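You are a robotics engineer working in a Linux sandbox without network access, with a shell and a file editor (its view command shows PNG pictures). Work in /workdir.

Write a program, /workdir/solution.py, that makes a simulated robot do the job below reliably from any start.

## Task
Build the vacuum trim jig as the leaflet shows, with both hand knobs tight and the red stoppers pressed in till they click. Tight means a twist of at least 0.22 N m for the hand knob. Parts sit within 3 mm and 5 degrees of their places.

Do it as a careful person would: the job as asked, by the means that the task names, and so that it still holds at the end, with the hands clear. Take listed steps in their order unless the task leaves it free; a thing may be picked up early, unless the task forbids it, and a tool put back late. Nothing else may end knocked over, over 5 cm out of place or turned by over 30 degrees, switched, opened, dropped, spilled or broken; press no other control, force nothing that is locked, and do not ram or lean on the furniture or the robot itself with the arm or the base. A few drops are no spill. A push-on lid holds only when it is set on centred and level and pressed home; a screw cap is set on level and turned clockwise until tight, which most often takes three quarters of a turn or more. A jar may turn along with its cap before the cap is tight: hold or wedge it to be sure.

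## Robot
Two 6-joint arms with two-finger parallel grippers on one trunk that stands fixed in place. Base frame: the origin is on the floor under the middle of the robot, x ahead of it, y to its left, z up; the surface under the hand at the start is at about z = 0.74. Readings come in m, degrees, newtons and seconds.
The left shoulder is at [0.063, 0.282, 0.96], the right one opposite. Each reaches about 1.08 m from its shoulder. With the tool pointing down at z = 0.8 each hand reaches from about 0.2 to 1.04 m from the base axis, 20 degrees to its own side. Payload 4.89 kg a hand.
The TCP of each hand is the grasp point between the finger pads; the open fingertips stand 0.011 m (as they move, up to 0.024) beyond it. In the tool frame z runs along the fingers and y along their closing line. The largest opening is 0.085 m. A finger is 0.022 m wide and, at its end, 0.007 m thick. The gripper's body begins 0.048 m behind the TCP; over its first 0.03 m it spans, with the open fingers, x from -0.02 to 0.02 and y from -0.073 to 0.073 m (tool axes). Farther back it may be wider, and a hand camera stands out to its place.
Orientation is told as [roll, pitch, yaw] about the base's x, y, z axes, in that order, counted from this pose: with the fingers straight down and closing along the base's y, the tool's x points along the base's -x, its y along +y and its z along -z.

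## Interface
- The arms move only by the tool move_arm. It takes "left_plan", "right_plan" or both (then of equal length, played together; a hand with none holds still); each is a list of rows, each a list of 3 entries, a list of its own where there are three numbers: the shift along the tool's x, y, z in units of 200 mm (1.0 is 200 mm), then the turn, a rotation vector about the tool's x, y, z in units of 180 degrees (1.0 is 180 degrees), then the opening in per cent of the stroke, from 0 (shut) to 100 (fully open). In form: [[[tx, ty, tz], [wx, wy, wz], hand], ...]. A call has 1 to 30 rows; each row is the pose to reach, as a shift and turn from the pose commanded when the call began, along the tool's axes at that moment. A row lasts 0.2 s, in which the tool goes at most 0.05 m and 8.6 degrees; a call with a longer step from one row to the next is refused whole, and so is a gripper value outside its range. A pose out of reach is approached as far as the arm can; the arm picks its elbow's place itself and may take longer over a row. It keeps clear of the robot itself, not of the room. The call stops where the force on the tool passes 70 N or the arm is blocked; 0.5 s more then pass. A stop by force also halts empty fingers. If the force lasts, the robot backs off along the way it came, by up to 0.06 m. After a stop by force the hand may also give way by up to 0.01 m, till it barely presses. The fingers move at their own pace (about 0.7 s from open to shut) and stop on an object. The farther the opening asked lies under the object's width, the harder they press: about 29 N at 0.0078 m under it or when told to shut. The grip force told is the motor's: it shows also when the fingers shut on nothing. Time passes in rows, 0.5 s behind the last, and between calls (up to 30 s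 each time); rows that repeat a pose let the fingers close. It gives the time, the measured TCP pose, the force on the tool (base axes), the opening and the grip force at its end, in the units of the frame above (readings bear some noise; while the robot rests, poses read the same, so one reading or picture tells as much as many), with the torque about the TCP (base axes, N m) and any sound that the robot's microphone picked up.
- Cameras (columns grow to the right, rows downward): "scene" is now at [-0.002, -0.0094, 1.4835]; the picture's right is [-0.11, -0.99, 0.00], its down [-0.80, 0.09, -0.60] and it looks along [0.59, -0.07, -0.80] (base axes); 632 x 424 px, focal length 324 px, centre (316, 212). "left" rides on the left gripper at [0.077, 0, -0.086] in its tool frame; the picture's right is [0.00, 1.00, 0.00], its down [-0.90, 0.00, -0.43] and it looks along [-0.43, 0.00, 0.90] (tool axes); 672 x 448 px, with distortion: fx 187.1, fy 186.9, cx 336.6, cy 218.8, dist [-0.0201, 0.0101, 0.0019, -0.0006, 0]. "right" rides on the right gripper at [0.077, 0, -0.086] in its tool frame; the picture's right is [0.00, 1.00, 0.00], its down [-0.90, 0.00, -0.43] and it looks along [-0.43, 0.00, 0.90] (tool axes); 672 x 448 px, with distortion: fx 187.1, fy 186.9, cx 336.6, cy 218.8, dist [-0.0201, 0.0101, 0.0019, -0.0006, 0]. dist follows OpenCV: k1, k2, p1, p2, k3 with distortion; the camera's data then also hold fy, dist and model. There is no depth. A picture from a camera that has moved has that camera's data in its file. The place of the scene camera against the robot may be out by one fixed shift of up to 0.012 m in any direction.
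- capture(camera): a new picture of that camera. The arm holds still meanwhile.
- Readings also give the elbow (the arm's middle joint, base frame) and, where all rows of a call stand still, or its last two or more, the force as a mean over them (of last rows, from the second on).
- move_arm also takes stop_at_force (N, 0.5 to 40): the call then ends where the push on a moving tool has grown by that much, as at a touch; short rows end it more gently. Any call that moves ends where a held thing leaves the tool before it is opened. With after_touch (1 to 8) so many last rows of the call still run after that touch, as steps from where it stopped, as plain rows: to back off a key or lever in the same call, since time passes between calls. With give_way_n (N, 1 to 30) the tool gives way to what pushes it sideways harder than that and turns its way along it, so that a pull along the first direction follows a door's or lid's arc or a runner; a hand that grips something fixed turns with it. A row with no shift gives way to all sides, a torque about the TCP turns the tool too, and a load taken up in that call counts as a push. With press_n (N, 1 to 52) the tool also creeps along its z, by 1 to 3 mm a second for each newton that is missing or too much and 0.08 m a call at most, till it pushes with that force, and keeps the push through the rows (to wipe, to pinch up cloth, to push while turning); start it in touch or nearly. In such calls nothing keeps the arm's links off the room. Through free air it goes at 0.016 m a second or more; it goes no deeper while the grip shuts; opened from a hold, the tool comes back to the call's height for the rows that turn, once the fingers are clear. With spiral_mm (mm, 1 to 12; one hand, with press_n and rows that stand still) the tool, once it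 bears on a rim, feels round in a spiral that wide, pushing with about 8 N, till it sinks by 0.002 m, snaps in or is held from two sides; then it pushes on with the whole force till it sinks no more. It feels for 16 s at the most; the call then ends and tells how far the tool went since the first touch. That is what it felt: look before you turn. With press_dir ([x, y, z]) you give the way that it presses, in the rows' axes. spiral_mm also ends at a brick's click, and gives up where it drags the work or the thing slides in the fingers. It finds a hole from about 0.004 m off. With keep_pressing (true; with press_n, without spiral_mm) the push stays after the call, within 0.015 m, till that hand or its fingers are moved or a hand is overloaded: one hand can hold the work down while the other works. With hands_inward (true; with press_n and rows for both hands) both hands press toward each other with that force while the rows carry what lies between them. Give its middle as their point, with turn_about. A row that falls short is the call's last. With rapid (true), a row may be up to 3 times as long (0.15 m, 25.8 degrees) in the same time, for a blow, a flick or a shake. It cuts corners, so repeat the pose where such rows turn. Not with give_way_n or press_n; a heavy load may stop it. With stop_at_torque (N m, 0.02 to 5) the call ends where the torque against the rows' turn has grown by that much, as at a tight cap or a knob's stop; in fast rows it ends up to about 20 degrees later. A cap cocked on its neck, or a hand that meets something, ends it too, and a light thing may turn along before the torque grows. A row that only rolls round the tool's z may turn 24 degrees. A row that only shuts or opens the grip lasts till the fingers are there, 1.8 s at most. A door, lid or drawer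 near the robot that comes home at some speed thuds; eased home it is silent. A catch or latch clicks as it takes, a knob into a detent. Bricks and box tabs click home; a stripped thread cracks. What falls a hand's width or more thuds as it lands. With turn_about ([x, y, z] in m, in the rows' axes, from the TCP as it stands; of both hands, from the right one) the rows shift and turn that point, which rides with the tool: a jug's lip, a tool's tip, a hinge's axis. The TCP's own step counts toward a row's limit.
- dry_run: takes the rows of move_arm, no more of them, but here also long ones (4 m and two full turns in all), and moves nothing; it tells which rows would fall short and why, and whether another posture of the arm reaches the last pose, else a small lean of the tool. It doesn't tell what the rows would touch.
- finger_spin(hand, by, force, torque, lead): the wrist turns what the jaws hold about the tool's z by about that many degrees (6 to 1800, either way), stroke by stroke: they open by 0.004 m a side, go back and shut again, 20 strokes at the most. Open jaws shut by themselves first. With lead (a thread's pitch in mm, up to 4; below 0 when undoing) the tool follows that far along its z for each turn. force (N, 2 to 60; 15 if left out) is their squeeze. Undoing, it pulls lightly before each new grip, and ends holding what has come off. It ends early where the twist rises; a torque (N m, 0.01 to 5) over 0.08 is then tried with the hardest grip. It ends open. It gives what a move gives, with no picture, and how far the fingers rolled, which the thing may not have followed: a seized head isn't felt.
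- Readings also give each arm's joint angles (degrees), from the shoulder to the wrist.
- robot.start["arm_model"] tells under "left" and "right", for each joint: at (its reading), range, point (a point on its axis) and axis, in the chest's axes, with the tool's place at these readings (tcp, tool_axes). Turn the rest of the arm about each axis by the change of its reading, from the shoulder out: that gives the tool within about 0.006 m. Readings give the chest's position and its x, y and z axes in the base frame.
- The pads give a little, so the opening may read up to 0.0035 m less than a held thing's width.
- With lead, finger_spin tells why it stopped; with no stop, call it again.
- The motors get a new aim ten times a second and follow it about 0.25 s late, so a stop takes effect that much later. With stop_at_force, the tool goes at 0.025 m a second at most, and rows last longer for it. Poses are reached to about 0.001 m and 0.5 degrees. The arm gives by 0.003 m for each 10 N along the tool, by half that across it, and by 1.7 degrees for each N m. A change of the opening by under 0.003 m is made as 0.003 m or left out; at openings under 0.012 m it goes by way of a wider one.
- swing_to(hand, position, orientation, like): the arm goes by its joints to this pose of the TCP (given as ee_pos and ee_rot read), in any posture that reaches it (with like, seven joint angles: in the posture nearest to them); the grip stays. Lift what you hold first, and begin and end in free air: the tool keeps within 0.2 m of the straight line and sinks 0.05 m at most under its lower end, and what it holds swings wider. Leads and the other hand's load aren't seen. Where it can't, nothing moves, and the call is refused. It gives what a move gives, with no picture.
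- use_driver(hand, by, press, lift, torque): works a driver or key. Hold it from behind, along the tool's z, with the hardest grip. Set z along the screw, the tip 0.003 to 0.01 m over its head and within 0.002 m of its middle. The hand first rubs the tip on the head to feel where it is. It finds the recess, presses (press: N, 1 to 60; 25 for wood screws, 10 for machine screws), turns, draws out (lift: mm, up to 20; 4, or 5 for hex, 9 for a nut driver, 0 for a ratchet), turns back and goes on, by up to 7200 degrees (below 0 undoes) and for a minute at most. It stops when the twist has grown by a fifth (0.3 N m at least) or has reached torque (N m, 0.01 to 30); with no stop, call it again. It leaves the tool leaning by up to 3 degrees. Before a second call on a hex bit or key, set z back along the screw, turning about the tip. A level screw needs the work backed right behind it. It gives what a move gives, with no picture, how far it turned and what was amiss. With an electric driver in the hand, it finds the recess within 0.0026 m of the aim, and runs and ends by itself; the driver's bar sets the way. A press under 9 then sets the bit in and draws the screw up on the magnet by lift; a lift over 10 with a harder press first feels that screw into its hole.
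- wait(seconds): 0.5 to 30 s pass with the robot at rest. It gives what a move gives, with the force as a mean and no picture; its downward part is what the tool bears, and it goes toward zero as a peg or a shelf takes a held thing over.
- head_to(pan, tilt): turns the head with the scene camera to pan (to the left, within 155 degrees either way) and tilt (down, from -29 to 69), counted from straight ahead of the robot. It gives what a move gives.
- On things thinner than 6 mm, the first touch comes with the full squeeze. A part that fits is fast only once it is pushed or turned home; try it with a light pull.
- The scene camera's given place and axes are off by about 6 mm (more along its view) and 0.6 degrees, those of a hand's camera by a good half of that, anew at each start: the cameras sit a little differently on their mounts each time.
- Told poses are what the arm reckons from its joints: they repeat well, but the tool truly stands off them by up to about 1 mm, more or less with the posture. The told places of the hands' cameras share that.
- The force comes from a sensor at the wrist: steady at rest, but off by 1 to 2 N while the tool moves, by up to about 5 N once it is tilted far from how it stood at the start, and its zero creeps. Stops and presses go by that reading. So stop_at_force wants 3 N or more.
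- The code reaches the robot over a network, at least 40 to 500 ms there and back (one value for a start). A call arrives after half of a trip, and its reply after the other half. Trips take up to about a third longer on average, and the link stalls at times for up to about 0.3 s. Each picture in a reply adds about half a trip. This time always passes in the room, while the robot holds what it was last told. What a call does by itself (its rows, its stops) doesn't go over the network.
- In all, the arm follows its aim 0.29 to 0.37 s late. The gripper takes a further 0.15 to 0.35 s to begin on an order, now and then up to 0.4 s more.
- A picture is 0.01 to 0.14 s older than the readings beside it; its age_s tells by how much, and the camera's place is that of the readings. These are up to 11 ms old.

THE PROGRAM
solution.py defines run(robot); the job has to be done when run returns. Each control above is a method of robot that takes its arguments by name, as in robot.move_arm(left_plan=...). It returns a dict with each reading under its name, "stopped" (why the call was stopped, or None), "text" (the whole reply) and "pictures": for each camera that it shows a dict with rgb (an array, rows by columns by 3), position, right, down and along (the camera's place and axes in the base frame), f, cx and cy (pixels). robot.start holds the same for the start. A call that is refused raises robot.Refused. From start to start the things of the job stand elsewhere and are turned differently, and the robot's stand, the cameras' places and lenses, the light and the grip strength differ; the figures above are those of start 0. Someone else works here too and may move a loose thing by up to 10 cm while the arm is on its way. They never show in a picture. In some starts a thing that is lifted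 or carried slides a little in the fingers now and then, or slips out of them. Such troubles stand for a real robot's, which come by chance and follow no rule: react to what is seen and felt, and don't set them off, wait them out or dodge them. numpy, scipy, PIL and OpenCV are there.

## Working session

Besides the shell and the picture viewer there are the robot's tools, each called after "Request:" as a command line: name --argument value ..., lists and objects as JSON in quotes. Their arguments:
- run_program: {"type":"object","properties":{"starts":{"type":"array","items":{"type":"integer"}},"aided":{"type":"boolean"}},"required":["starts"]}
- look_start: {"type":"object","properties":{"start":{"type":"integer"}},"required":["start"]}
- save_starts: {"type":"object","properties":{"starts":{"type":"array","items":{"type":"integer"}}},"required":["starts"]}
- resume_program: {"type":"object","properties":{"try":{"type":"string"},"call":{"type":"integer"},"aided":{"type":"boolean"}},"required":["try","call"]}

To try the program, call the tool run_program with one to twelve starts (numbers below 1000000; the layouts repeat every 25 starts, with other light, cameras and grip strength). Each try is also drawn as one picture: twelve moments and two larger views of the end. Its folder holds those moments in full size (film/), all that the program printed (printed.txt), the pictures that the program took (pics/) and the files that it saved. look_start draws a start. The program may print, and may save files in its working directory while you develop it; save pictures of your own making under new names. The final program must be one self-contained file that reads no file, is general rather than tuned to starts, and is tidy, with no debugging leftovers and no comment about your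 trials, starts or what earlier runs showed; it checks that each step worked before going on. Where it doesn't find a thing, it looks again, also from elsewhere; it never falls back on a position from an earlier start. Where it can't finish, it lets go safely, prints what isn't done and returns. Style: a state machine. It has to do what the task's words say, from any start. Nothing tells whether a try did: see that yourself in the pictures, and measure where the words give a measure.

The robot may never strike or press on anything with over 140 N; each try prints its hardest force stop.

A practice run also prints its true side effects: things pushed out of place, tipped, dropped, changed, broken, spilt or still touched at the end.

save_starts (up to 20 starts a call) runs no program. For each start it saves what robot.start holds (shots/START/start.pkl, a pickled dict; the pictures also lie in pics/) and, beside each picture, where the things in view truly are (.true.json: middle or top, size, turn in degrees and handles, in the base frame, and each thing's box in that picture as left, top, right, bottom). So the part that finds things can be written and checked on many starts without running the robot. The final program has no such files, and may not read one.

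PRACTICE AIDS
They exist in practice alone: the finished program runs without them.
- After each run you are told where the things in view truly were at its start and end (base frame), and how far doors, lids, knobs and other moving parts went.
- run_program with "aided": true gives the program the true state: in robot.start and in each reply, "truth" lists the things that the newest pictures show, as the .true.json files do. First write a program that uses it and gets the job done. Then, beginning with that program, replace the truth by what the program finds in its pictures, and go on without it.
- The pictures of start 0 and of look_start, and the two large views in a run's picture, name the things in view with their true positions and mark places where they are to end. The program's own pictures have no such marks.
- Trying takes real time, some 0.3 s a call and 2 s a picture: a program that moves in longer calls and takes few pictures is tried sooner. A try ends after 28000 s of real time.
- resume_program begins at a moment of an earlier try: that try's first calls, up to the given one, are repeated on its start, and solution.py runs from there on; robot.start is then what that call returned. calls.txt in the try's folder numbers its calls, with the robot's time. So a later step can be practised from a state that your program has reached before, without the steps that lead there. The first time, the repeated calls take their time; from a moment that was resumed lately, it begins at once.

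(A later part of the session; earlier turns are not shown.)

```bash
cd /workdir; cat src/i_arm.py src/j_job.py
```

```text
# ---------------------------------------------------------------- moving an arm

STROKE = 0.085
BRISK, GENTLE, SLOW, CREEP = (0.08, 18), (0.05, 12), (0.005, 2), (0.0015, 1)    # m and degrees a row


class Upset(Exception):
    """Something has happened that the running state can't go on from."""


def between(A, B, share):
    return pose(A[:3, 3] + share * (B[:3, 3] - A[:3, 3]), A[:3, :3] @ from_rotvec(share * rotvec(A[:3, :3].T @ B[:3, :3])))


def paced(path, pace):
    """Rows along a path that start and end gently."""
    effort = np.r_[0, np.cumsum([max(np.divide(gap(a, b), pace)) for a, b in pairwise(path)])]
    shares = np.linspace(0, 1, int(1.5 * effort[-1]) + 2)[1:-1]
    marks = np.interp(shares ** 2 * (3 - 2 * shares) * effort[-1], effort, np.arange(len(path)))
    return [between(path[int(mark)], path[int(mark) + 1], mark % 1) for mark in marks] + [path[-1]]


class Arm:
    """One arm with its camera, the pose and opening that it was last told, and what it holds."""

    def __init__(self, robot, hand):
        self.robot, self.hand, self.reading = robot, hand, robot.start
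        self.kinematics, self.camera = Kinematics(hand, robot.start), Camera()
        self.aim, self.opening = self.tool, STROKE
        self.load = self.hold = None
        self.shunned = []    # poses at which a grasp has failed
        self.headroom = 0    # kept over all known things, against what may lie on them unseen
        self.home = self.kinematics.tool(np.array([95 * self.kinematics.side, 0.3, TABLE + 0.31, 0, 0, 0]))

    @property
    def tool(self):
        turned = Rotation.from_euler('xyz', self.reading[self.hand + '_ee_rot'], degrees=True)
        return pose(self.reading[self.hand + '_ee_pos'], turned.as_matrix() @ FINGERS_DOWN)

    @property
    def width(self):
        return self.reading[self.hand + '_width']

    @property
    def force(self):
        return np.array(self.reading[self.hand + '_ft_force'])

    @property
    def torque(self):
        return np.array(self.reading[self.hand + '_torque'])

    def play(self, steps, **options):
        """Goes through poses and openings, one a row; tells whether the touch or twist that was asked for came."""
        for first in range(0, len(steps), 30):
            goal, rows = self.aim, []
            for step in steps[first:first + 30]:
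                goal, self.opening = (step, self.opening) if np.ndim(step) else (goal, float(np.clip(step, 0, STROKE)))
                change = inverse(self.aim) @ goal
                rows.append([(change[:3, 3] / 0.2).tolist(), (rotvec(change[:3, :3]) / np.pi).tolist(),
                             100 * self.opening / STROKE])
            self.reading = self.robot.move_arm(**{self.hand + '_plan': rows}, **options)
            stopped = self.reading['stopped']
            drifted = 'rapid' in options and max(np.divide(gap(self.tool, goal), (0.001, 0.6))) > 1
            replaced = stopped or 'press_n' in options or 'out of reach' in self.reading['text']
            self.aim = self.tool if drifted or replaced else goal
            note('   play', self.hand[0], len(rows), options, 'off', (self.tool - goal)[:3, 3] * 1e3, 'F', self.force, 'w %.1f' % (self.width * 1e3), (self.reading['stopped'] or '').replace('the force on the tool changed by as much as was asked', 'FORCE').split('; the commanded')[0], extra(self.reading))  #D
            if self.load:
                self.load.pose = self.tool @ self.hold
            if stopped and 'asked' not in stopped:
                raise Upset(stopped)
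            if stopped:
                return True
        return False

    def move(self, goal, pace=GENTLE):
        """Goes straight to a pose through free air."""
        self.play(paced([self.aim, goal], pace), rapid=True)

    def feel(self, path, pace, force):
        """Goes evenly along a path; tells whether it met something."""
        rows = []
        for start, end in pairwise([self.aim, *path]):
            count = int(max(np.divide(gap(start, end), pace))) + 1
            rows += [between(start, end, (k + 1) / count) for k in range(count)]
        return self.play(rows, stop_at_force=force)

    def settle(self, goal, points):
        """Goes to a pose so closely that these points of the load stand right over their places.

        The arm makes no step under a millimetre, so it comes up to the pose again and again till it lands well.
        """
        points, middle = apply(self.hold, points), apply(self.hold, np.mean(points, 0))
        self.move(goal)
        for count in range(1, 14):
            miss = np.linalg.norm((apply(goal, points) - apply(self.tool, points))[:, :2], axis=1).max()
            note('   settle %d %.2f' % (count, miss * 1e3))  #D
            if miss < (0.3 + 0.025 * count) * MM:
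                return
            error = np.r_[(apply(goal, middle) - apply(self.tool, middle))[:2], 0, 0, 0,
                          rotvec(goal[:3, :3] @ self.tool[:3, :3].T)[2]]
            aim = twisted(self.aim, error / min(count, 3), apply(self.tool, middle))
            away = twisted(aim, spread((0.002, 0.002, 0.003), (0, 0, 1.2)), aim[:3, 3])
            self.play([away, away, aim])

    def lower(self, way, pace, force):
        return self.feel([shifted(self.aim, -way * UP)], pace, force)

    def look(self):
        view = View(self.robot.capture(camera=self.hand)['pictures'][self.hand], self.camera, self.width)
        if self.load:
            self.load.pose = view.tool @ self.hold
        return view

    def room(self, tools, obstacles):
        """The room that hand and load have to spare at each of the tool's poses."""
        width, tools = round(self.width, 3), pose(-self.headroom * UP) @ tools
        room = hand_room(self, *hand_hull(*sorted((width, width if self.load else round(self.opening, 3)))), tools, obstacles)
        return np.minimum(room, clearance(self.load.shape.hull, tools @ self.hold, obstacles).min(0)) if self.load else room

    def within_reach(self, stances):
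        """The poses of stances, each drawn in or pushed out as far as the arm needs to take it."""
        shifts = np.outer(sorted(np.arange(-150, 151) * 0.002, key=abs), (0, 1, 0, 0, 0, 0))
        first = (self.kinematics.slack(stances[:, None] + shifts) >= -0.002).argmax(1)
        return np.array([self.kinematics.tool(stance) for stance in stances + shifts[first]])

    def route(self, goal, obstacles):
        """The legs of a way to a pose: up, across and down, as low as clears the obstacles."""
        start, end = (self.kinematics.stance(T) for T in (self.aim, goal))
        shares = np.linspace(0, 1, int(max(gap(self.aim, goal)[0] / 0.015, np.abs(end - start).max() / 6)) + 3)[:, None]
        line = np.array([self.kinematics.tool(stance) for stance in start + shares * (end - start)])
        line[:, :3, 3] = self.aim[:3, 3] + shares * (goal[:3, 3] - self.aim[:3, 3])
        line = self.kinematics.stance(line)
        hang = max(self.tool[2, 3] - self.load.corners[:, 2].min(), 0.024) if self.load else 0.024
        ways = []
        for height in max(TABLE + 0.07 + hang, min(start[2], end[2])) + np.arange(0, 0.24, 0.015):
            raised = line.copy()
            raised[:, 2] = np.maximum(line[:, 2], height)
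            across = self.within_reach(raised)
            ways.append((min(self.room(across, obstacles).min(), 0.007) - 0.002 * height, raised, across))
            if ways[-1][0] >= 0.007 - 0.002 * height:
                break
        _, raised, across = max(ways, key=lambda way: way[0])
        up, down = (self.within_reach(np.linspace(a, b, 12)) for a, b in ((start, raised[0]), (raised[-1], end)))
        note('  route %.3f room %.1f' % (raised[:, 2].max(), 1e3 * self.room(across, obstacles).min()), end)  #D
        return [leg for leg in ([self.aim, *up[1:]], across, [*down[:-1], goal]) if max(gap(leg[0], leg[-1])) > 1e-4]

    def travel(self, goal, obstacles):
        """Goes to a pose over the obstacles."""
        calls = [[]]
        for leg in self.route(goal, obstacles):
            rows = paced(leg, GENTLE if self.load else BRISK)
            if len(calls[-1]) + len(rows) > 30:
                calls.append([])
            calls[-1] += rows
        for rows in calls:
            self.play(rows, rapid=True)

    def viewpoint(self, point, height, slant, obstacles, spins=range(-150, 151, 30), earlier=()):
        """Cost and pose of the best view of a point, slant degrees off the fingers' line, unlike the earlier views."""
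        way = point - self.kinematics.shoulder
        pan = np.degrees(np.arctan2(way[1], way[0])) + 9 * self.kinematics.side
        tools, costs = [], []
        for lean, spin, rise in product((-24, -12, 0, 12, 24, 36), spins, (0, 0.03, 0.07, 0.15)):
            R = turn('z', pan) @ turn('y', -lean) @ turn('z', spin) @ FINGERS_DOWN
            sight, offset = R @ turn('y', -slant)[:, 2], R @ CAMERA_MOUNT[:3, 3]
            eye = point + sight * (height + rise + offset[2] - point[2]) / sight[2]
            tools.append(pose(eye - offset, R))
            alike = max((ramp(angle_between(eye - point, view.eye - point), 45, 0) for view in earlier), default=0)
            costs.append(abs(lean) / 40 + rise / 0.05 + 3 * alike + 2 * ramp(sight[2], -0.8, -0.5))
        tools, stances = np.array(tools), self.kinematics.stance(np.array(tools))
        costs = np.array(costs) + np.abs(stances[:, 5] - self.kinematics.stance(self.aim)[5]) / 400
        around = point + np.r_[np.eye(3), -np.eye(3)[:2]] * 0.008
        others = [thing for thing in obstacles if not thing.touches(point, 0.002)]
        usable = np.flatnonzero(self.kinematics.slack(stances) > 0)
        usable = usable[self.room(tools[usable], obstacles) > 0.006]
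        hidden = [hidden_by(others, around, (tools[k] @ CAMERA_MOUNT)[:3, 3]).mean() for k in usable]
        return min(zip(costs[usable] + 6 * np.array(hidden), tools[usable]), key=lambda way: way[0], default=(np.inf, None))


# ---------------------------------------------------------------- the leaflet

class Step:
    """A step of the leaflet: a kind of part and its seats on the base (x, y, z in mm, and yaw).

    The part meets its guides when it is entry mm over its seat, and may be let go up to drop mm over it.
    It meets them at the points that lie span from its middle, and its hosts are the parts that guide it.
    """

    def __init__(self, kind, seats, entry, drop=0, span=(0, 0), hosts=()):
        self.kind, self.entry, self.drop, self.hosts = kind, entry * MM, drop * MM, hosts
        self.seats = [flat_pose(x * MM, y * MM, z * MM, yaw) for x, y, z, yaw in seats]
        self.guides = np.outer((-MM, MM), (*span, 0))


def pair(x, y, z):
    return [(-x, y, z, 0), (x, y, z, 0)]


LEAFLET = [Step('ball', pair(153, -66, 11), 14, 9), Step('bushing', pair(153, 66, 9.5), 15.5, 6),
           Step('long wall', [(0, 52, 17, 180), (0, -52, 17, 0)], 8, 2, (130, 0)),
           Step('hose wall', [(115, 0, 25, 0)], 55, 0, (0, 48), ['long wall']),
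           Step('baffle', [(0, 0, 25, 0)], 55, 0, (0, 48), ['long wall']),
           Step('plain wall', [(-115, 0, 25, 0)], 55, 0, (0, 48), ['long wall']),
           Step('gasket', [(0, 0, 80, 0)], 33, 13, (80, 0)), Step('nest', [(0, 0, 84, 0)], 29, 0, (80, 0)),
           Step('ring', pair(80, 0, 96), 17, 12), Step('knob', pair(80, 0, 106), 7),
           Step('dowel', pair(28, 0, 100), 12, 3, hosts=['nest']), Step('stopper', pair(62, -32, 87), 9, 3, hosts=['nest']),
           Step('crown', [(0, 0, 112, 0)], 22, 0, (28, 0), ['dowel'])]
PITCH, TIGHT = 0.00125, 0.31    # the studs' thread, and the twist in N m that a knob is given


# ---------------------------------------------------------------- what is where

IN_HAND = spread((0.002, 0.0003, 0.002), (0.7, 5, 0.5))
IN_SEAT = spread((0.001, 0.001, 0.0003), (0.2, 0.2, 0.5))
SEEN_ANEW = spread((0.005, 0.005, 0.0005), (0.06, 0.06, 2))
IN_SIGHT, FAINT = 0.42, 0.24    # the least share of its edges that a close view shows of a thing, and of a small dull one


class Bench:
    """The jig as far as it is built, and all else that lies on the bench."""

    def __init__(self, base, scene):
        self.base, self.built, self.loose = base, [base], []
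        self.open_seats = [(step, seat) for step in LEAFLET for seat in step.seats]
        self.seats = {}    # for each built part: its pose on the base as the leaflet has it
        self.set_frame(scene)

    def set_frame(self, scene):
        """The bench's frame lies under the base, with its front towards the robot."""
        self.frame = self.base.pose @ flat_pose(0, 0, 0, 180 * (self.base.pose[0, 1] < 0))
        self.fixtures = [find_leaflet(scene, self.frame)]

    def things(self, but=None):
        return [thing for thing in self.built + self.fixtures + self.loose if thing is not but]

    def obstacles(self, but=None):
        """What the hands keep clear of; the backdrop gives way as far as a part lies within it."""
        depth = max([apply(inverse(self.frame), thing.corners)[:, 1].max() for thing in self.loose if thing is but], default=0)
        return self.things(but) + [Thing('backdrop', self.frame @ pose((0, np.clip(depth - 0.2, 0, 0.07), 0)))]

    def step_for(self, part):
        return next((step for step, _ in self.open_seats if step.kind == part.kind), None)

    def foreseen(self, part):
        """The parts that are to be built in before a part's turn comes, as they will stand then."""
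        earlier = takewhile(lambda entry: entry[0].kind != part.kind, self.open_seats)
        return [Thing(step.kind, self.base.pose @ seat) for step, seat in earlier]

    def region(self, half, front, back):
        return Region(self.frame, (-half, half), (front, back))

    def round_about(self, point, half):
        """The part of the bench's working area that lies round a point."""
        x, y, _ = apply(inverse(self.frame), point)
        return Region(self.frame, np.clip((x - half, x + half), -0.54, 0.54), np.clip((y - half, y + half), -0.285, 0.235))

    def missing(self):
        wanted = Counter(['rack'] + [step.kind for step, _ in self.open_seats])
        return list((wanted - Counter(thing.kind for thing in self.loose)).elements())

    def recognise(self, views, region):
        """Drops the things that have left a region, and adds the missing ones that lie there."""
        self.regain_jig(views, region)
        for thing in [thing for thing in self.loose if region.holds(thing.middle)]:
            if has_gone(views, thing, self.things(thing)):
                note('GONE', thing.kind)  #D
                self.loose.remove(thing)
        before = len(self.loose)  #D
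        large = find_large(views, self.missing(), self.things(), region.widened(0.07))
        if len(self.fixtures) == 1:
            self.fixtures += [Thing('rest', shifted(thing.pose, -0.014 * UP)) for thing in large if thing.kind == 'gasket']
        self.loose += large
        self.loose += find_small(views, [kind for kind in self.missing() if kind in SMALL], self.things(), region)
        for t in self.loose[before:]: note('found', t.kind, apply(inverse(self.frame), t.middle) * 1e3, 'tilt %.0f' % angle_between(t.pose[:3, 2], UP))  #D
        note('missing', self.missing())  #D
        keep('survey', views, self.things())  #D

    def move_jig(self, T):
        """Takes the base to stand at a new pose, with all that is built on it."""
        change = flat_pose(*T[:2, 3], TABLE, yaw_of(T)) @ inverse(self.base.pose)
        for thing in self.built:
            thing.pose = change @ thing.pose

    def regain_jig(self, views, region):
        """Finds the jig anew, by its topmost flat part, if the views show that it has been moved."""
        top = [thing for thing in self.built if thing.kind in ('base', 'gasket', 'nest')][-1]
        probe = Thing(top.kind, top.pose)
        if has_gone(views, probe, self.things(top)):
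            foot = top.pose[2, 3] - TABLE
            level = foot + {'base': 0.025, 'gasket': 0.004, 'nest': 0.012}[top.kind]
            found = [thing for rating, thing in find_flat(views, [top.kind], pose(foot * UP), level, region.widened(0.15), 2, [])
                     if rating.borne_out and gap(thing.pose, top.pose)[1] < 90]
            probe = found[0] if found else top
            note('JIG MOVED', gap(probe.pose, top.pose))  #D
        self.move_jig(probe.pose @ inverse(top.pose) @ self.base.pose)

    def jig_in(self, view):
        """The length of the jig's edges that a view should show, and the share of them that it does show."""
        ratings = [Rating([view], thing, self.things(thing)) for thing in self.built if thing.kind not in SMALL]
        length = sum(rating.length for rating in ratings)
        return length, sum(rating.length * rating.edges for rating in ratings) / max(length, 1)

    def sight_jig(self, view):
        """Follows the jig; gives the base's pose as this view shows it, which takes in the arm's own error here."""
        group, before = [Thing(thing.kind, thing.pose) for thing in self.built], self.base.pose
        refine([view], group, SEEN_ANEW, WIDE, self.fixtures + self.loose)
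        self.move_jig(group[0].pose)
        length, share = self.jig_in(view)
        D = inverse(before) @ group[0].pose; note('base seen', D[:3, 3] * 1e3, np.degrees(rotvec(D[:3, :3])), 'length %.0f edges %.2f' % (length, share))  #D
        if length > 100 and share < 0.35:
            self.move_jig(before)
            raise Upset('the jig is not where it was')
        return group[0].pose

    def sight_seat(self, view, step, seat):
        """The pose that a part is to take, going by the base and by the parts that guide it."""
        seen = self.sight_jig(view)
        jig = flat_pose(*seen[:3, 3], yaw_of(seen))
        goal = flat_pose(*apply(seen, seat[:3, 3]), yaw_of(seen @ seat))
        planned, actual = [], []
        for host in self.built:
            if host.kind in step.hosts:
                meant = jig @ self.seats[host]
                found = Thing(host.kind, seen @ inverse(self.base.pose) @ host.pose)
                refine([view], [found], IN_SEAT, NEAR, self.things(host), found.pose[:3, :3])
                guide = np.clip(apply(inverse(meant), goal[:3, 3] + step.entry * UP),
                                host.shape.corners.min(0), host.shape.corners.max(0))
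                planned.append(apply(meant, guide)[:2])
                actual.append(apply(found.pose, guide)[:2])
                note('  host', host.kind, (actual[-1] - planned[-1]) @ jig[:2, :2] * 1e3, 'edges %.2f' % Rating([view], found, self.things(host)).edges)  #D
        if planned:
            lines = [complex(*(points[-1] - points[0])) for points in (actual, planned)]
            goal = twisted(goal, np.r_[np.mean(actual, 0) - np.mean(planned, 0), 0, 0, 0,
                                       np.angle(lines[0] * lines[1].conjugate())], goal[:3, 3])
        return goal

    def build_in(self, part, seat, meant):
        self.loose.remove(part)
        self.built.append(part)
        self.seats[part] = meant
        self.open_seats = [entry for entry in self.open_seats if entry[1] is not seat]


def set_on(kind, T, goal):
    """The pose at a goal that a part at a pose takes with the least turn."""
    if kind in ROUND + ('knob',):
        if kind in TWO_ENDED and T[2, 2] < 0:
            goal = goal @ pose(2 * SHAPES[kind].middle, turn('x', 180))
        return pose(goal[:3, 3], aligning(T[:3, 2], goal[:3, 2]) @ T[:3, :3])
    return min(symmetric(kind, goal), key=lambda S: gap(S, T)[1])


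def held_pose(view, part, others):
    """The pose of a part between the pads: as it was, unless the view clearly shows that it has slid or swung."""
    small = part.kind in SMALL
    view, clear = (view.discounting(others), 0.6) if small else (view, IN_SIGHT)
    axes, swing = view.tool[:3, :3], min(0.006 / part.shape.radius, 0.2)

    def attempt(slide, reaches):
        x, z, pitch = slide
        trial = Thing(part.kind, twisted(part.pose, np.r_[axes @ (x, 0, z), pitch * axes[:, 1]], apply(view.tool, (0, 0, 0.012))))
        refine([view], [trial], IN_HAND, reaches, others, axes)
        distance, angle = gap(trial.pose, part.pose)
        return Rating([view], trial, others).edges - 5 * distance - angle / 400, trial.pose

    worth, T = attempt((0, 0, 0), NEAR)
    note('held %.2f' % worth)  #D
    if worth > clear:
        return T
    slides = product((-0.01, -0.005, 0, 0.005, 0.01), (-0.004, 0, 0.004, 0.009), np.arange(-3, 4) * swing)
    best, T = max((attempt(slide, (5, 3, 1.8, 1.4)) for slide in slides), key=lambda entry: entry[0])
    note('SLID? %.2f -> %.2f' % (worth, best), gap(T, part.pose))  #D
    return T if best > max(clear, worth + 0.12) else part.pose
```

```bash
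cd /workdir; sed -n 1,280p src/k_job.py
```

```text
# ---------------------------------------------------------------- the job

PATIENCE = 14    # setbacks in a row after which the job is given up
TRIAL_OFFSETS = [np.zeros(2)] * 2 + [reach * np.array([np.cos(a), np.sin(a)]) for reach in (0.0006, 0.0012)
                                     for a in np.radians((0, 180, 90, 270, 45, 225, 135, 315))]


class Job:
    """The state machine: each state is a method that returns the next one, or None at the end."""

    def __init__(self, robot):
        self.robot, self.arms = robot, [Arm(robot, hand) for hand in HANDS]
        self.scene = self.bench = self.arm = self.failure = None
        self.step = self.part = self.transfer = self.seat = self.drop = self.goal = self.shelf = None
        self.grip = self.stroke_start = self.idle_torque = None
        self.views, self.hints, self.unclicked, self.within_reach, self.snags = [], [], [], set(), Counter()
        self.setbacks = self.knocks = self.scans = self.trials = self.strokes = 0

    def run(self, state):
        while state:
            for arm in self.arms:
                arm.headroom = self.headroom(state)
            checkpoint(self, state)  #D
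            try:
                state = state()
            except (Upset, self.robot.Refused) as upset:
                note('UPSET', upset)  #D
                state = self.recover if self.setback(str(upset)) < 2 * PATIENCE else None
        if self.failure:
            undone = self.bench.open_seats if self.bench else [(step, None) for step in LEAFLET]
            print(f'Not done ({self.failure}):', ', '.join(step.kind for step, _ in undone))

    def setback(self, why, weight=1):
        self.setbacks += weight
        note('SETBACK', self.setbacks, why)  #D
        if self.setbacks > PATIENCE:
            self.failure = self.failure or why
        return self.setbacks

    # ---- moving and looking

    def headroom(self, state):
        """How high the hands keep over known things: a part that is lost, or that they ran into, may lie on top."""
        missing = set(self.bench.missing()) if self.scans and state in (self.search, self.survey) else set()
        return max(0.085 * bool(missing - set(SMALL)), 0.04 * bool(missing), 0.03 * min(self.knocks, 2))

    def obstacles(self, but=None):
        return self.bench.obstacles(but) if self.bench else []

    def take_over(self, arm):
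        """Makes an arm the working one; the other goes out of its way."""
        if self.arm not in (None, arm):
            self.go(self.arm.home)
        self.arm = arm

    def go(self, goal):
        self.arm.travel(goal, self.obstacles(self.arm.load))

    def look_at(self, point, height, slant, arms=None, **wishes):
        """A new view of a point by a hand camera, in a list that is empty if there is no place for one."""
        ways = [(*arm.viewpoint(point, height, slant, self.obstacles(), **wishes), arm) for arm in arms or self.arms]
        _, tool, arm = min(ways, key=lambda way: way[0] + 1.2 * (way[2] is not self.arm))
        if tool is None:
            return []
        self.take_over(arm)
        self.go(tool)
        return [arm.look()]

    def look_round(self, point, count, height):
        views = []
        for _ in range(count):
            views += self.look_at(point, point[2] + height, 20, earlier=views)
        return views

    def scan(self, arm):
        """Views of all of the bench that is nearest to an arm, from other places at each scan."""
        views, aside = [], 0.065 * (self.scans % 2)
        for k, x in enumerate(np.arange(-0.39 - aside, 0.46, 0.13)):
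            for y in (-0.2, -0.04, 0.13)[::(-1) ** k]:
                point = apply(self.bench.frame, (x, y - aside / 2, 0))
                if arm is min(self.arms, key=lambda arm: np.linalg.norm((point - arm.kinematics.shoulder)[:2])):
                    views += self.look_at(point, TABLE + 0.15, 6, [arm])
        return views

    def lose(self, part):
        """Takes a part to lie at an unknown place near the one where it was last."""
        note('LOST', part.kind)  #D
        if part in self.bench.loose:
            self.bench.loose.remove(part)
        self.hints.append(part.middle)

    # ---- states: getting to know the bench

    def find_base(self):
        for arm in self.arms:
            self.take_over(arm)
        self.go(self.arm.home)
        self.arm = None
        zone = Region(pose(TABLE * UP), (0.25, 1.15), (-0.85, 0.85))
        for head in (None, (0, 50), (25, 45), (-25, 45)):
            if head:
                self.robot.head_to(pan=head[0], tilt=head[1])
            self.scene = View(self.robot.capture(camera='scene')['pictures']['scene'], Camera())
            self.scene.camera.balance([self.scene], zone.points(0.02).reshape(-1, 3))
            guesses = find_flat([self.scene], ['base'], np.eye(4), 0.025, zone, 3, [])
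            if guesses and guesses[0][0].borne_out:
                self.bench = Bench(guesses[0][1], self.scene)
                return self.calibrate_cameras
        self.failure = 'the base was not found'
        return self.finish

    def calibrate_cameras(self):
        """Finds the base exactly, and by it the places of the hands' cameras; each then scans its side."""
        bench, base = self.bench, self.bench.base
        self.arms = [arm for arm in self.arms if np.linalg.norm((base.middle - arm.kinematics.shoulder)[:2]) < 0.97]
        self.views, rough = [], base.pose
        for arm in self.arms:
            self.take_over(arm)
            views = []
            for x, spin in ((0, 0), (0.1, 120), (0, 60), (0, -60), (-0.1, -120)):
                views += self.look_at(apply(bench.frame, (x, -0.03, 0)), TABLE + 0.16, 6, [arm], spins=[spin])
            arm.camera.balance(views, bench.region(0.45, -0.26, 0.2).points(0.02).reshape(-1, 3))
            guesses = find_flat(views[:1], ['base'], np.eye(4), 0.025, bench.region(0.28, -0.2, 0.2), 2, [])
            if not guesses:
                raise Upset('a hand camera does not show the base')
            calibrate(views, [guesses[0][1]], (20, 15, 11, 8, 6, 4, 3, 2, 1.4, 1.4))
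            turns = [Thing('base', guesses[0][1].pose @ flat_pose(0, 0, 0, yaw)) for yaw in (0, 180)]
            base.pose = max(turns, key=lambda thing: Rating(views, thing).evidence).pose
            note('mount', (inverse(CAMERA_MOUNT) @ arm.camera.mount)[:3, 3] * 1e3, 'base', base.pose[:3, 3] * 1e3, yaw_of(base.pose), Rating(views, base).edges)  #D
            if Rating(views, base).edges < IN_SIGHT:
                arm.camera = Camera()
                raise Upset('a hand camera could not be calibrated')
            if arm is self.arms[0]:
                alike = min((thing.pose for thing in turns), key=lambda T: gap(T, rough)[1])
                self.scene.tool = alike @ inverse(rough) @ self.scene.tool
                bench.set_frame(self.scene)
            self.views += views + self.scan(arm)
        return self.survey

    def survey(self):
        """Finds the parts in a scan of the bench; where some are missing, notes the spots that want a closer look."""
        views = self.views or [view for arm in self.arms for view in self.scan(arm)]
        self.views, self.scans = [], self.scans + 1
        bench, region = self.bench, self.bench.round_about(self.bench.base.middle, 1)
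        bench.recognise(views, region)
        if bench.missing():
            fresh = [view.discounting(bench.things()) for view in views]
            self.hints = loose_spots(fresh, bench.things(), region, len(bench.missing()) + 3 * self.scans)
        return self.choose

    def search(self):
        """Looks closely round a spot where something may have changed."""
        spot = self.hints.pop(0)
        spot = np.r_[spot[:2], top_of(self.bench.built, spot[None])[0] + 0.015]
        note('search', apply(inverse(self.bench.frame), spot) * 1e3)  #D
        views = self.look_round(spot, 3, 0.08)
        if views:
            self.bench.recognise(views, self.bench.round_about(spot, 0.14))
        if not self.bench.missing():
            self.hints = []
        return self.choose

    # ---- states: taking a part

    def choose(self):
        if self.failure or not self.bench.open_seats:
            return self.finish
        if self.hints:
            return self.search
        if self.unclicked:
            return self.press
        kind = self.bench.open_seats[0][0].kind
        mine = [thing for thing in self.bench.loose if self.shut_in(thing)] or [t for t in self.bench.loose if t.kind == kind]
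        if not mine:
            self.setback(f'no {kind} was found', 3)
            return self.survey
        self.part = min(mine, key=lambda thing: self.snags[thing])
        self.step = self.bench.step_for(self.part)
        return self.inspect if self.part.kind in SMALL else self.plan

    def shut_in(self, part):
        """Whether the jig will have grown to keep the hands from a part when its turn comes: it is then moved early."""
        bench = self.bench
        if part in self.within_reach or not bench.step_for(part) or not bench.foreseen(part):
            return False
        fixed = [thing for thing in self.obstacles(part) if thing not in bench.loose]
        costs = (Stop(face_grasps(part.kind), symmetric(part.kind, part.pose), 0, self.arms, fixed + more).cost.min()
                 for more in (bench.foreseen(part), []))
        if self.snags[part] < 2 and (then := next(costs)) > 5 and then > next(costs) + 4:
            return True
        self.within_reach.add(part)
        return False

    def inspect(self):
        """Close looks at a small part, for what it is and just how it lies."""
        bench, part, others = self.bench, self.part, self.bench.things(self.part)
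        upright = part.pose[2, 2] > 0.999
        views = [view.discounting(others) for view in self.look_round(part.middle, 2 if upright else 3, 0.06)]
        if not views:
            return self.plan
        guesses = [settled(views, Thing(part.kind, part.pose.copy()), others)]
        if not upright or guesses[0].rating.edges < 0.6:
            guesses += identify(views, part.middle, sorted({step.kind for step, _ in bench.open_seats} & set(SMALL)), others)
        best = max(guesses, key=lambda guess: guess.worth * (1 if guess.thing.kind == part.kind else 0.7))
        note('inspect', part.kind, 'moved %.1f %.1f' % (np.linalg.norm(part.middle - best.thing.middle) * 1e3, angle_between(part.pose[:3, 2], best.thing.pose[:3, 2])), 'tilt %.0f' % angle_between(best.thing.pose[:3, 2], UP), ' '.join('%s %.0f/%.2f' % (g.thing.kind, g.worth, g.rating.edges) for g in guesses))  #D
        keep('inspect', views, others + [best.thing])  #D
        if best.worth > 12 and best.thing.kind == part.kind:
            part.pose = best.thing.pose
            return self.plan
        self.setback(f'the {part.kind} is not where it was')
        for thing in [part] + [t for t in bench.loose if t.kind == best.thing.kind != part.kind and best.worth > 12]:
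            self.lose(thing)
        return self.choose

    def plan(self):
        """Picks the arm, the grasp and the seat; or a place to put the part down, where one grasp won't do."""
        bench, part, step, obstacles = self.bench, self.part, self.step, self.obstacles(self.part)
        screwed = part.kind == 'knob'
        drops = np.arange({'gasket': 0.004, 'long wall': 0.002}.get(part.kind, 0), step.drop + 1e-4, 0.003)
        ends = [(seat, drop, T) for mine, seat in bench.open_seats if mine is step for drop in drops
                for T in symmetric(part.kind, shifted(bench.base.pose @ seat, drop * UP), screwed) if T[2, 2] > 0]
        source = Stop(face_grasps(part.kind), symmetric(part.kind, part.pose), 0, self.arms, obstacles)
        early, obstacles = bench.foreseen(part), obstacles + bench.foreseen(part)
        target = Stop(face_grasps(part.kind), np.array([end[2] for end in ends]), [150 * end[1] for end in ends],
                      self.arms, obstacles, screwed)
        self.transfer = Transfer(source, target)
        self.seat, self.drop, _ = ends[self.transfer.choice]
        cost, region = np.inf if early else self.transfer.cost, bench.region(0.42, -0.225, 0.2)
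        if cost > 7 and np.isfinite(source.cost.min() + target.cost.min()):
            leg, whole = relay_transfer(part.kind, source, target, self.arms, obstacles, region)
            if whole < cost:
                self.transfer, self.seat, cost = leg, None, whole
        if cost > 14 and part.kind in SMALL and np.isfinite(target.cost.min()) and source.cost.min() > 4:
            leg = pinch_transfer(part, self.arms, self.obstacles(part), region)
            if leg and leg.cost + 10 < cost:
                self.transfer, self.seat, cost = leg, None, leg.cost
        way = self.transfer
        note('plan', part.kind, way.arm.hand, 'cost %.1f' % cost, 'tilts %.0f %.0f' % tuple(angle_between((T @ way.grasp)[:3, 2], -UP) for T in (way.start, way.end)), 'w', way.grasps.width, 'seat', 'ASIDE %.0f' % angle_between(way.end[:3, 2], UP) if self.seat is None else self.seat[:3, 3] * 1e3, 'drop', self.drop)  #D
        if np.isfinite(cost):
            part.pose = way.start
            return self.fetch
        self.snags[part] += 1
        self.setback(f'the hand finds no way to take the {part.kind}', 3)
        return self.choose

    def widest_opening(self, tool, width):
        """The widest opening round a part that keeps the fingers clear of its neighbours."""
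        for space in np.arange(WIDEST_GAP, LEAST_GAP, -0.001):
            if hand_room(self.arm, *hand_hull(width, width + 2 * space), tool[None], self.obstacles(self.part))[0] > 0.002:
                return width + 2 * space
        return width + 2 * LEAST_GAP

    def fetch(self):
        part, way, arm, others = self.part, self.transfer, self.transfer.arm, self.bench.things(self.part)
        self.take_over(arm)
        arm.opening = self.widest_opening(part.pose @ way.grasp, way.grasps.width)
        self.go(backed_off(part.pose @ way.grasp, 0.045))
        view, before = arm.look().discounting(others), part.pose
        refine([view], [part], NUDGED, NEAR, others)
        rating = Rating([view], part, others)
        note('fetch', part.kind, 'moved %.1f %.1f' % (gap(before, part.pose)[0] * 1e3, gap(before, part.pose)[1]), 'edges %.2f colour %.2f len %.0f' % (rating.edges, rating.colour, rating.length))  #D
        keep('fetch', [view], self.bench.things())  #D
        if rating.length > 10 and rating.edges < (FAINT if part.kind in SMALL else IN_SIGHT) - 0.05 * self.setbacks:
            self.setback(f'the {part.kind} is not where it was')
            self.lose(part)
            return self.choose
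        tool = part.pose @ way.grasp
        if not arm.feel([backed_off(tool, 0.03), tool], SLOW, 6):
            arm.play([0])
            note('gripped %.1f for %.1f' % (arm.width * 1e3, way.grasps.width * 1e3), arm.reading[arm.hand + '_grip_force'])  #D
            if max(way.grasps.width - way.grasps.leeway, 0.004) < arm.width < way.grasps.width + 0.0025:
                self.grip = arm.width
                arm.load, arm.hold = part, pose((inverse(arm.tool) @ tool)[:3, 3] * (1, 0, 1)) @ inverse(way.grasp)
                self.shelf = way.end if self.seat is None else None
                return self.set_aside if self.seat is None else self.carry
        arm.shunned.append(tool)
        self.snags[part] += 1
        self.setback(f'the fingers did not get hold of the {part.kind}')
```

```bash
cd /workdir; sed -n 281,530p src/k_job.py; cat src/y_dev.py
```

```text
        self.let_go()
        self.hints.append(part.middle)
        return self.choose

    def check_hold(self, view):
        """Measures how the part sits between the fingers."""
        arm, part, others = self.arm, self.part, self.bench.things(self.part)
        if arm.width < self.grip - 0.004:
            raise Upset(f'the {part.kind} has left the fingers')
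        part.pose = held_pose(view, part, others)
        note('hold', (inverse(view.tool) @ part.pose - arm.hold)[:3, 3] * 1e3, np.degrees(rotvec((inverse(view.tool) @ part.pose)[:3, :3] @ arm.hold[:3, :3].T)))  #D
        arm.hold = inverse(view.tool) @ part.pose
        keep('hold', [view], self.bench.things())  #D

    def let_go(self):
        arm = self.arm
        opening = self.widest_opening(arm.tool, round(arm.width + 0.001, 3))
        arm.load = None
        arm.play([opening, *paced([arm.aim, backed_off(arm.aim, 0.045)], GENTLE)], rapid=True)

    def set_aside(self):
        """Puts the part down on the bench: where the plan says, or else wherever the present hold allows."""
        arm, part, obstacles = self.arm, self.part, self.obstacles(self.part)
        self.setback(f'the {part.kind} had to be put down too often')
        if self.shelf is None:
            self.shelf = way_down(arm, self.transfer.grasps, self.transfer.start, obstacles, self.bench.region(0.42, -0.225, 0.2))
        self.go(shifted(self.shelf, 0.025 * UP) @ inverse(arm.hold))
        self.check_hold(arm.look())
        tool = self.shelf @ inverse(arm.hold)
        if not arm.kinematics.reaches(tool) or hand_room(arm, *hand_hull(arm.width, arm.width), tool[None], obstacles)[0] < -0.001:
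            tool = shifted(arm.aim, -0.025 * UP)
        arm.feel([shifted(tool, 0.012 * UP), shifted(tool, -0.001 * UP)], (0.003, 3), 4)
        note('aside', part.kind, 'foot %.1f' % ((part.corners[:, 2].min() - TABLE) * 1e3), arm.force)  #D
        self.let_go()
        part.pose = shifted(part.pose, (top_of(obstacles, part.middle[None])[0] - part.corners[:, 2].min()) * UP)
        self.shelf = None
        if part.kind not in SMALL:
            self.hints.append(part.middle)
        return self.choose

    # ---- states: fitting a part

    def tool_for(self, goal, height):
        """The tool's pose that holds the part at a height over a goal."""
        return shifted(set_on(self.part.kind, self.part.pose, goal), height * UP) @ inverse(self.arm.hold)

    def height_over(self, goal):
        """How far the highest point of the part's foot stands over its seat."""
        corners = self.part.corners
        foot = corners[(corners - self.part.middle) @ self.part.pose[:3, 2] * np.sign(self.part.pose[2, 2])
                       < -self.part.shape.middle[2] + 0.001]
        return foot[:, 2].max() - goal[2, 3]

    def carry(self):
        self.go(shifted(self.transfer.end, (self.step.entry - self.drop + 0.012) * UP) @ inverse(self.arm.hold))
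        return self.aim

    def aim(self):
        """Brings the part right over its seat; after tries that failed, a little to one side after another."""
        arm, part, step, bench = self.arm, self.part, self.step, self.bench
        view = arm.look()
        self.check_hold(view)
        if bench.jig_in(view)[0] < 60:
            arm.move(shifted(arm.aim, bench.frame[:3, :3] @ (0, -0.08, 0.01)))
            view = arm.look()
        self.goal = bench.sight_seat(view, step, self.seat)
        offset = TRIAL_OFFSETS[self.trials % len(TRIAL_OFFSETS)] * (2 if part.kind == 'knob' else 1)
        tool = self.tool_for(shifted(self.goal, self.goal[:3, :2] @ offset), step.entry + 0.002)
        low = self.tool_for(self.goal, min(self.drop + 0.004, step.entry - 0.003))
        if not arm.kinematics.reaches(low) or hand_room(arm, *hand_hull(arm.width, arm.width), low[None], self.obstacles(part))[0] < -0.001:
            note('BAD HOLD')  #D
            return self.set_aside
        if gap(arm.aim, tool)[0] > 0.02 or gap(arm.aim, tool)[1] > 4:
            arm.move(shifted(tool, 0.012 * UP))
        if part.kind in SMALL and not self.trials and arm.feel([tool], (0.003, 2), 4):
            note('HANGS LOW %.1f' % ((arm.tool[2, 3] - tool[2, 3]) * 1e3))  #D
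            arm.hold = inverse(arm.tool) @ shifted(part.pose, (step.entry - self.height_over(self.goal)) * UP)
            part.pose = arm.tool @ arm.hold
            return self.withdraw
        arm.settle(tool, step.guides + (part.pose[2, 2] < 0) * 2 * part.shape.middle)
        return self.thread if part.kind == 'knob' else self.insert

    def insert(self):
        arm, part, step, goal = self.arm, self.part, self.step, self.goal
        rep = lambda tag: note(tag, 'part off', (inverse(goal) @ part.pose)[:3, 3] * 1e3, np.degrees(rotvec((inverse(goal) @ part.pose)[:3, :3])), 'F', arm.force, 'T', arm.torque)  #D
        rep('over')  #D
        arm.lower(self.height_over(goal) - max(step.entry - 0.004, self.drop), CREEP, 4)
        rep('entered')  #D
        if self.height_over(goal) < step.entry - 0.001:
            arm.lower(self.height_over(goal) - self.drop, (0.003, 1), 8)
            rep('home')  #D
            self.check_hold(arm.look())
            note('height %.1f' % (self.height_over(goal) * 1e3))  #D
            if self.height_over(goal) < step.entry - 0.002:
                return self.draw_near if part.kind == 'nest' else self.release
        return self.withdraw

    def withdraw(self):
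        note('RETRY', self.part.kind)  #D
        way = self.goal[2, 3] + self.step.entry + 0.008 - self.part.corners[:, 2].min()
        self.arm.move(shifted(self.arm.aim, way * UP), SLOW)
        self.trials += 1
        if self.trials > 2 * len(TRIAL_OFFSETS):
            self.failure = f'the {self.part.kind} does not go in'
        return self.set_aside if self.failure or self.trials % 7 == 0 else self.aim

    def draw_near(self):
        """Slides the jig by its nest, a little, if a hand could not stand upright over one of the studs."""
        bench = self.bench
        tools = [pose(apply(bench.base.pose, seat[:3, 3] + 0.055 * UP), FINGERS_DOWN)
                 for step, seat in bench.open_seats if step.kind == 'knob']
        others = [thing for thing in self.obstacles(self.part) if thing not in bench.built]
        shift = shift_into_reach(bench.base, bench.frame[:3, 3], np.array(tools), self.arms, others)
        note('shift', shift * 1e3)  #D
        if shift.any():
            before = self.arm.tool
            self.arm.feel([shifted(self.arm.aim, shift)], (0.003, 1), 30)
            bench.move_jig(self.arm.tool @ inverse(before) @ bench.base.pose)
        return self.release

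    def stroke(self, degrees, pace, **options):
        """Turns the hand about the stud, clockwise, and follows the thread down."""
        shares = np.linspace(0, 1, int(np.ceil(abs(degrees) / pace)) + 1)[1:]
        return self.arm.play([shifted(turned_about(self.arm.aim, self.goal[:3, 3], -share * degrees),
                                      -share * degrees / 360 * PITCH * UP) for share in shares], **options)

    def thread(self):
        """Sets the knob on its stud and gives it half a turn; a light pull tells whether the thread has taken."""
        arm = self.arm
        free, self.idle_torque = arm.force[2], arm.torque[2]
        arm.lower(0.007, CREEP, 4)
        note('touch', (inverse(self.goal) @ self.part.pose)[:3, 3] * 1e3)  #D
        grip = shifted(self.goal, (self.step.entry - 0.0007) * UP) @ self.transfer.grasp
        self.stroke_start, self.strokes = shifted(arm.aim, (grip[2, 3] - arm.aim[2, 3]) * UP), 1
        self.stroke(180, 8, press_n=4, press_dir=(-arm.aim[2, :3]).tolist())
        down = arm.aim
        arm.move(shifted(down, 0.005 * UP), CREEP)
        note('pull %.1f' % (arm.force[2] - free))  #D
        if arm.force[2] - free < -3:
            arm.play([shifted(down, 0.001 * UP)])
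            return self.tighten
        arm.move(shifted(arm.aim, 0.006 * UP))
        self.stroke(-180, 15, rapid=True)
        self.trials += 1
        return self.withdraw

    def tighten(self):
        """A half turn from a new grip; once the twist rises, small steps till the knob is tight."""
        arm, part = self.arm, self.part
        start = shifted(self.stroke_start, -min(self.strokes * PITCH / 2, 0.006) * UP)

        def turned():
            return (yaw_of(start) - yaw_of(arm.aim) + 45) % 360 - 45

        arm.load = None
        back = [turned_about(arm.aim, self.goal[:3, 3], share * turned()) for share in np.arange(1, 10) / 10]
        arm.play([KNOB_SWING, *back, start, start, 0], rapid=True)
        if abs(arm.width - self.transfer.grasps.width) > 0.004:
            raise Upset('the knob has left its stud')
        self.strokes += 1
        twists = [0]
        if self.stroke(180 - turned(), 15, stop_at_torque=0.16, rapid=True):
            while turned() < 174 and max(twists) < TIGHT and len(twists) < 30:
                self.stroke(6, 6)
                twists.append(arm.torque[2] - self.idle_torque)
                if len(twists) > 4 and max(twists[:-3]) > max(0.26, max(twists[-3:]) - 0.005):
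                    twists.append(TIGHT)
        note('stroke', self.strokes, 'turned %.0f' % turned(), np.array(twists), 'twist %.2f' % (arm.torque[2] - self.idle_torque), arm.force, 'w %.1f' % (arm.width * 1e3))  #D
        part.pose = set_on('knob', arm.tool @ arm.hold, self.goal)
        if max(twists) >= TIGHT:
            return self.release
        if self.strokes > 18:
            raise Upset('the knob does not get tight')
        return self.tighten

    def release(self):
        self.let_go()
        return self.verify

    def verify(self):
        """Checks that the part sits in its seat; if not, it counts as loose again. A knob has shown it by its twist."""
        bench, part, others = self.bench, self.part, self.bench.things(self.part)
        small, views = part.kind in SMALL, []
        for second in (False, True):
            for view in self.look_round(part.middle, 1, 0.07) if second else [self.arm.look()]:
                seen = bench.sight_jig(view)
                views.append(view.discounting(others) if small else view)
                meant = set_on(part.kind, part.pose, seen @ self.seat)
                free, level = Thing(part.kind, meant), Thing(part.kind, meant)
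                refine(views[-1:], [free], spread(0.002, 1.5), NEAR, others)
                refine(views[-1:], [level], IN_SEAT, NEAR, others)
                rating = Rating(views[-1:], free, others)
                note('SEATED', part.kind, (free.pose - meant)[:3, 3] @ seen[:3, :3] * 1e3, np.degrees(rotvec(free.pose[:3, :3] @ meant[:3, :3].T)), 'level', (level.pose - meant)[:3, 3] @ seen[:3, :3] * 1e3, 'edges %.2f colour %.2f' % (rating.edges, rating.colour))  #D
                keep('seated', [view], others + [free])  #D
                in_place = rating.edges > (FAINT if small else IN_SIGHT) and max(np.divide(gap(free.pose, meant), (0.0027, 4))) < 1
                if in_place or part.kind == 'knob':
                    part.pose = bench.base.pose @ inverse(seen) @ (level.pose if rating.edges > IN_SIGHT else meant)
                    bench.build_in(part, self.seat, inverse(seen) @ meant)
                    self.setbacks = self.knocks = self.trials = 0
                    self.unclicked += [part] * (part.kind == 'stopper')
                    return self.choose
        self.setback(f'the {part.kind} does not sit in its seat')
        refine(views, [part], FREE, WIDE, others)
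        if Rating(views, part, others).edges < IN_SIGHT:
            self.lose(part)
        return self.choose

    def press(self):
        """Pushes a stopper home with the shut fingertips till it is heard to click."""
        arm, stopper = self.arm, self.unclicked[0]
        tool = press_pose(arm, stopper, self.obstacles(stopper))
        arm.opening = 0
        self.go(shifted(tool, 0.01 * UP))
        arm.feel([shifted(tool, -0.016 * UP)], (0.002, 1), min(32 + 4 * self.setbacks, 40))
        note('press height %.1f' % ((arm.tool[2, 3] - tool[2, 3]) * 1e3), arm.force, 'tilt %.0f' % angle_between(tool[:3, 2], -UP))  #D
        if any(sound in arm.reading['text'].partition('heard')[2] for sound in ('snap', 'click')):
            self.unclicked.remove(stopper)
            self.setbacks = 0
        else:
            self.setback('a stopper does not click', 4)
        arm.move(shifted(tool, 0.03 * UP))
        return self.choose

    # ---- states: troubles, and the end

    def recover(self):
        """After a knock, a slip or a surprise: the hand draws back, and that place is looked at anew."""
        arm = self.arm
        if arm is None:
            return self.finish if self.failure else self.find_base
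        if arm.load and arm.width < self.grip - 0.004:
            self.lose(arm.load)
            arm.load = None
        elif self.scans:
            self.hints.append(arm.tool[:3, 3])
            self.knocks += bool(arm.reading['stopped'])
        if not arm.load:
            arm.opening = min(arm.width + 0.006, STROKE)
        arm.move(backed_off(arm.aim, 0.04), SLOW)
        self.shelf = None
        return self.set_aside if arm.load else self.choose if self.scans or self.failure else self.find_base

    def finish(self):
        if self.arm:
            self.go(self.arm.home)


# ---------------------------------------------------------------- development harness
import builtins, pickle, time, glob, os, traceback, resource
np.set_printoptions(precision=2, suppress=True, linewidth=200)
_log = open('log.txt', 'w'); _t0 = time.time(); builtins.print('   0.0 began', time.ctime(), file=_log); _P = [None]
def note(*a):
    builtins.print('%6.1f' % (_P[0].clock if _P[0] else 0), *a, file=_log, flush=True)
_KNOWN = ('clock', 'left_', 'right_', 'chest', 'head pan', 'truth')
def extra(r):
    return ' / '.join(l for l in r['text'].split('\n') if l.strip() and not l.startswith(_KNOWN) and 'joints allow' not in l and l != r['stopped'])[:400]
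class Proxy:
    def __init__(s, robot):
        s.r = robot; s.start = robot.start; s.Refused = robot.Refused; s.calls = 0; s.clock = robot.start['clock']; s.truth = robot.start.get('truth'); s.pics = 0
    def __getattr__(s, name):
        f = getattr(s.r, name)
        def call(**k):
            s.calls += 1; r = f(**k); s.clock = r.get('clock', s.clock); s.truth = r.get('truth') or s.truth
            return r
        return call
class _Pickler(pickle.Pickler):
    def persistent_id(s, o):
        if isinstance(o, type) and globals().get(o.__name__) is o and o.__module__ == Thing.__module__: return ('class', o.__name__)
        if isinstance(o, Shape): return ('shape', [k for k in SHAPES if SHAPES[k] is o][0])
        if isinstance(o, Proxy): return ('robot', 0)
        if isinstance(o, np.ndarray) and o.dtype == np.float32 and o.shape[:2] == (448, 672): return ('none', 0)
class _Unpickler(pickle.Unpickler):
    def persistent_load(s, p):
        return globals()[p[1]] if p[0] == 'class' else SHAPES[p[1]] if p[0] == 'shape' else _P[0] if p[0] == 'robot' else None
def dump(o, f):
    with open(f, 'wb') as h: _Pickler(h).dump(o)
def undump(f):
    import gc
    o = _Unpickler(open(f, 'rb')).load()
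    for v in gc.get_objects():
        if isinstance(v, View) and v.__dict__.get('smooth', 0) is None: del v.__dict__['smooth']
    return o
def checkpoint(job, state):
    p = _P[0]; note('== %s call %d real %.0f cpu %.0f mem %.0f' % (state.__name__, p.calls, time.time() - _t0, time.process_time(), resource.getrusage(0).ru_maxrss / 1e3), getattr(job.part, 'kind', ''))
    if state.__name__ in SAVE_AT: dump((job, state.__name__, p.calls), 'state_%04d_%.1f.pkl' % (p.calls, p.clock))
def keep(tag, views, things):
    p = _P[0]; dump((views, things), 'see_%04d_%s.pkl' % (p.calls, tag))
SAVE_AT = ('choose', 'carry', 'recover')
def run(robot):
    p = _P[0] = Proxy(robot)
    try:
        if p.clock > 0:
            start = os.getcwd().split('_start')[-1]
            note('resume', os.getcwd(), p.clock); f = min(sorted(glob.glob('/workdir/runs/*_start%s/state_*.pkl' % start))[::-1], key=lambda f: abs(float(f[:-4].split('_')[-1]) - p.clock))
            job, name, p.calls = undump(f); note('resumed', f)
            if abs(float(f[:-4].split('_')[-1]) - p.clock) > 1:
                for a in job.arms: a.reading = p.start; a.aim = a.tool
            if 'patch' in globals(): name = patch(job) or name
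            job.run(getattr(job, name))
        else:
            job = Job(p)
            job.run(job.find_base)
    except Exception:
        note(traceback.format_exc()); print(traceback.format_exc()[-700:])
```

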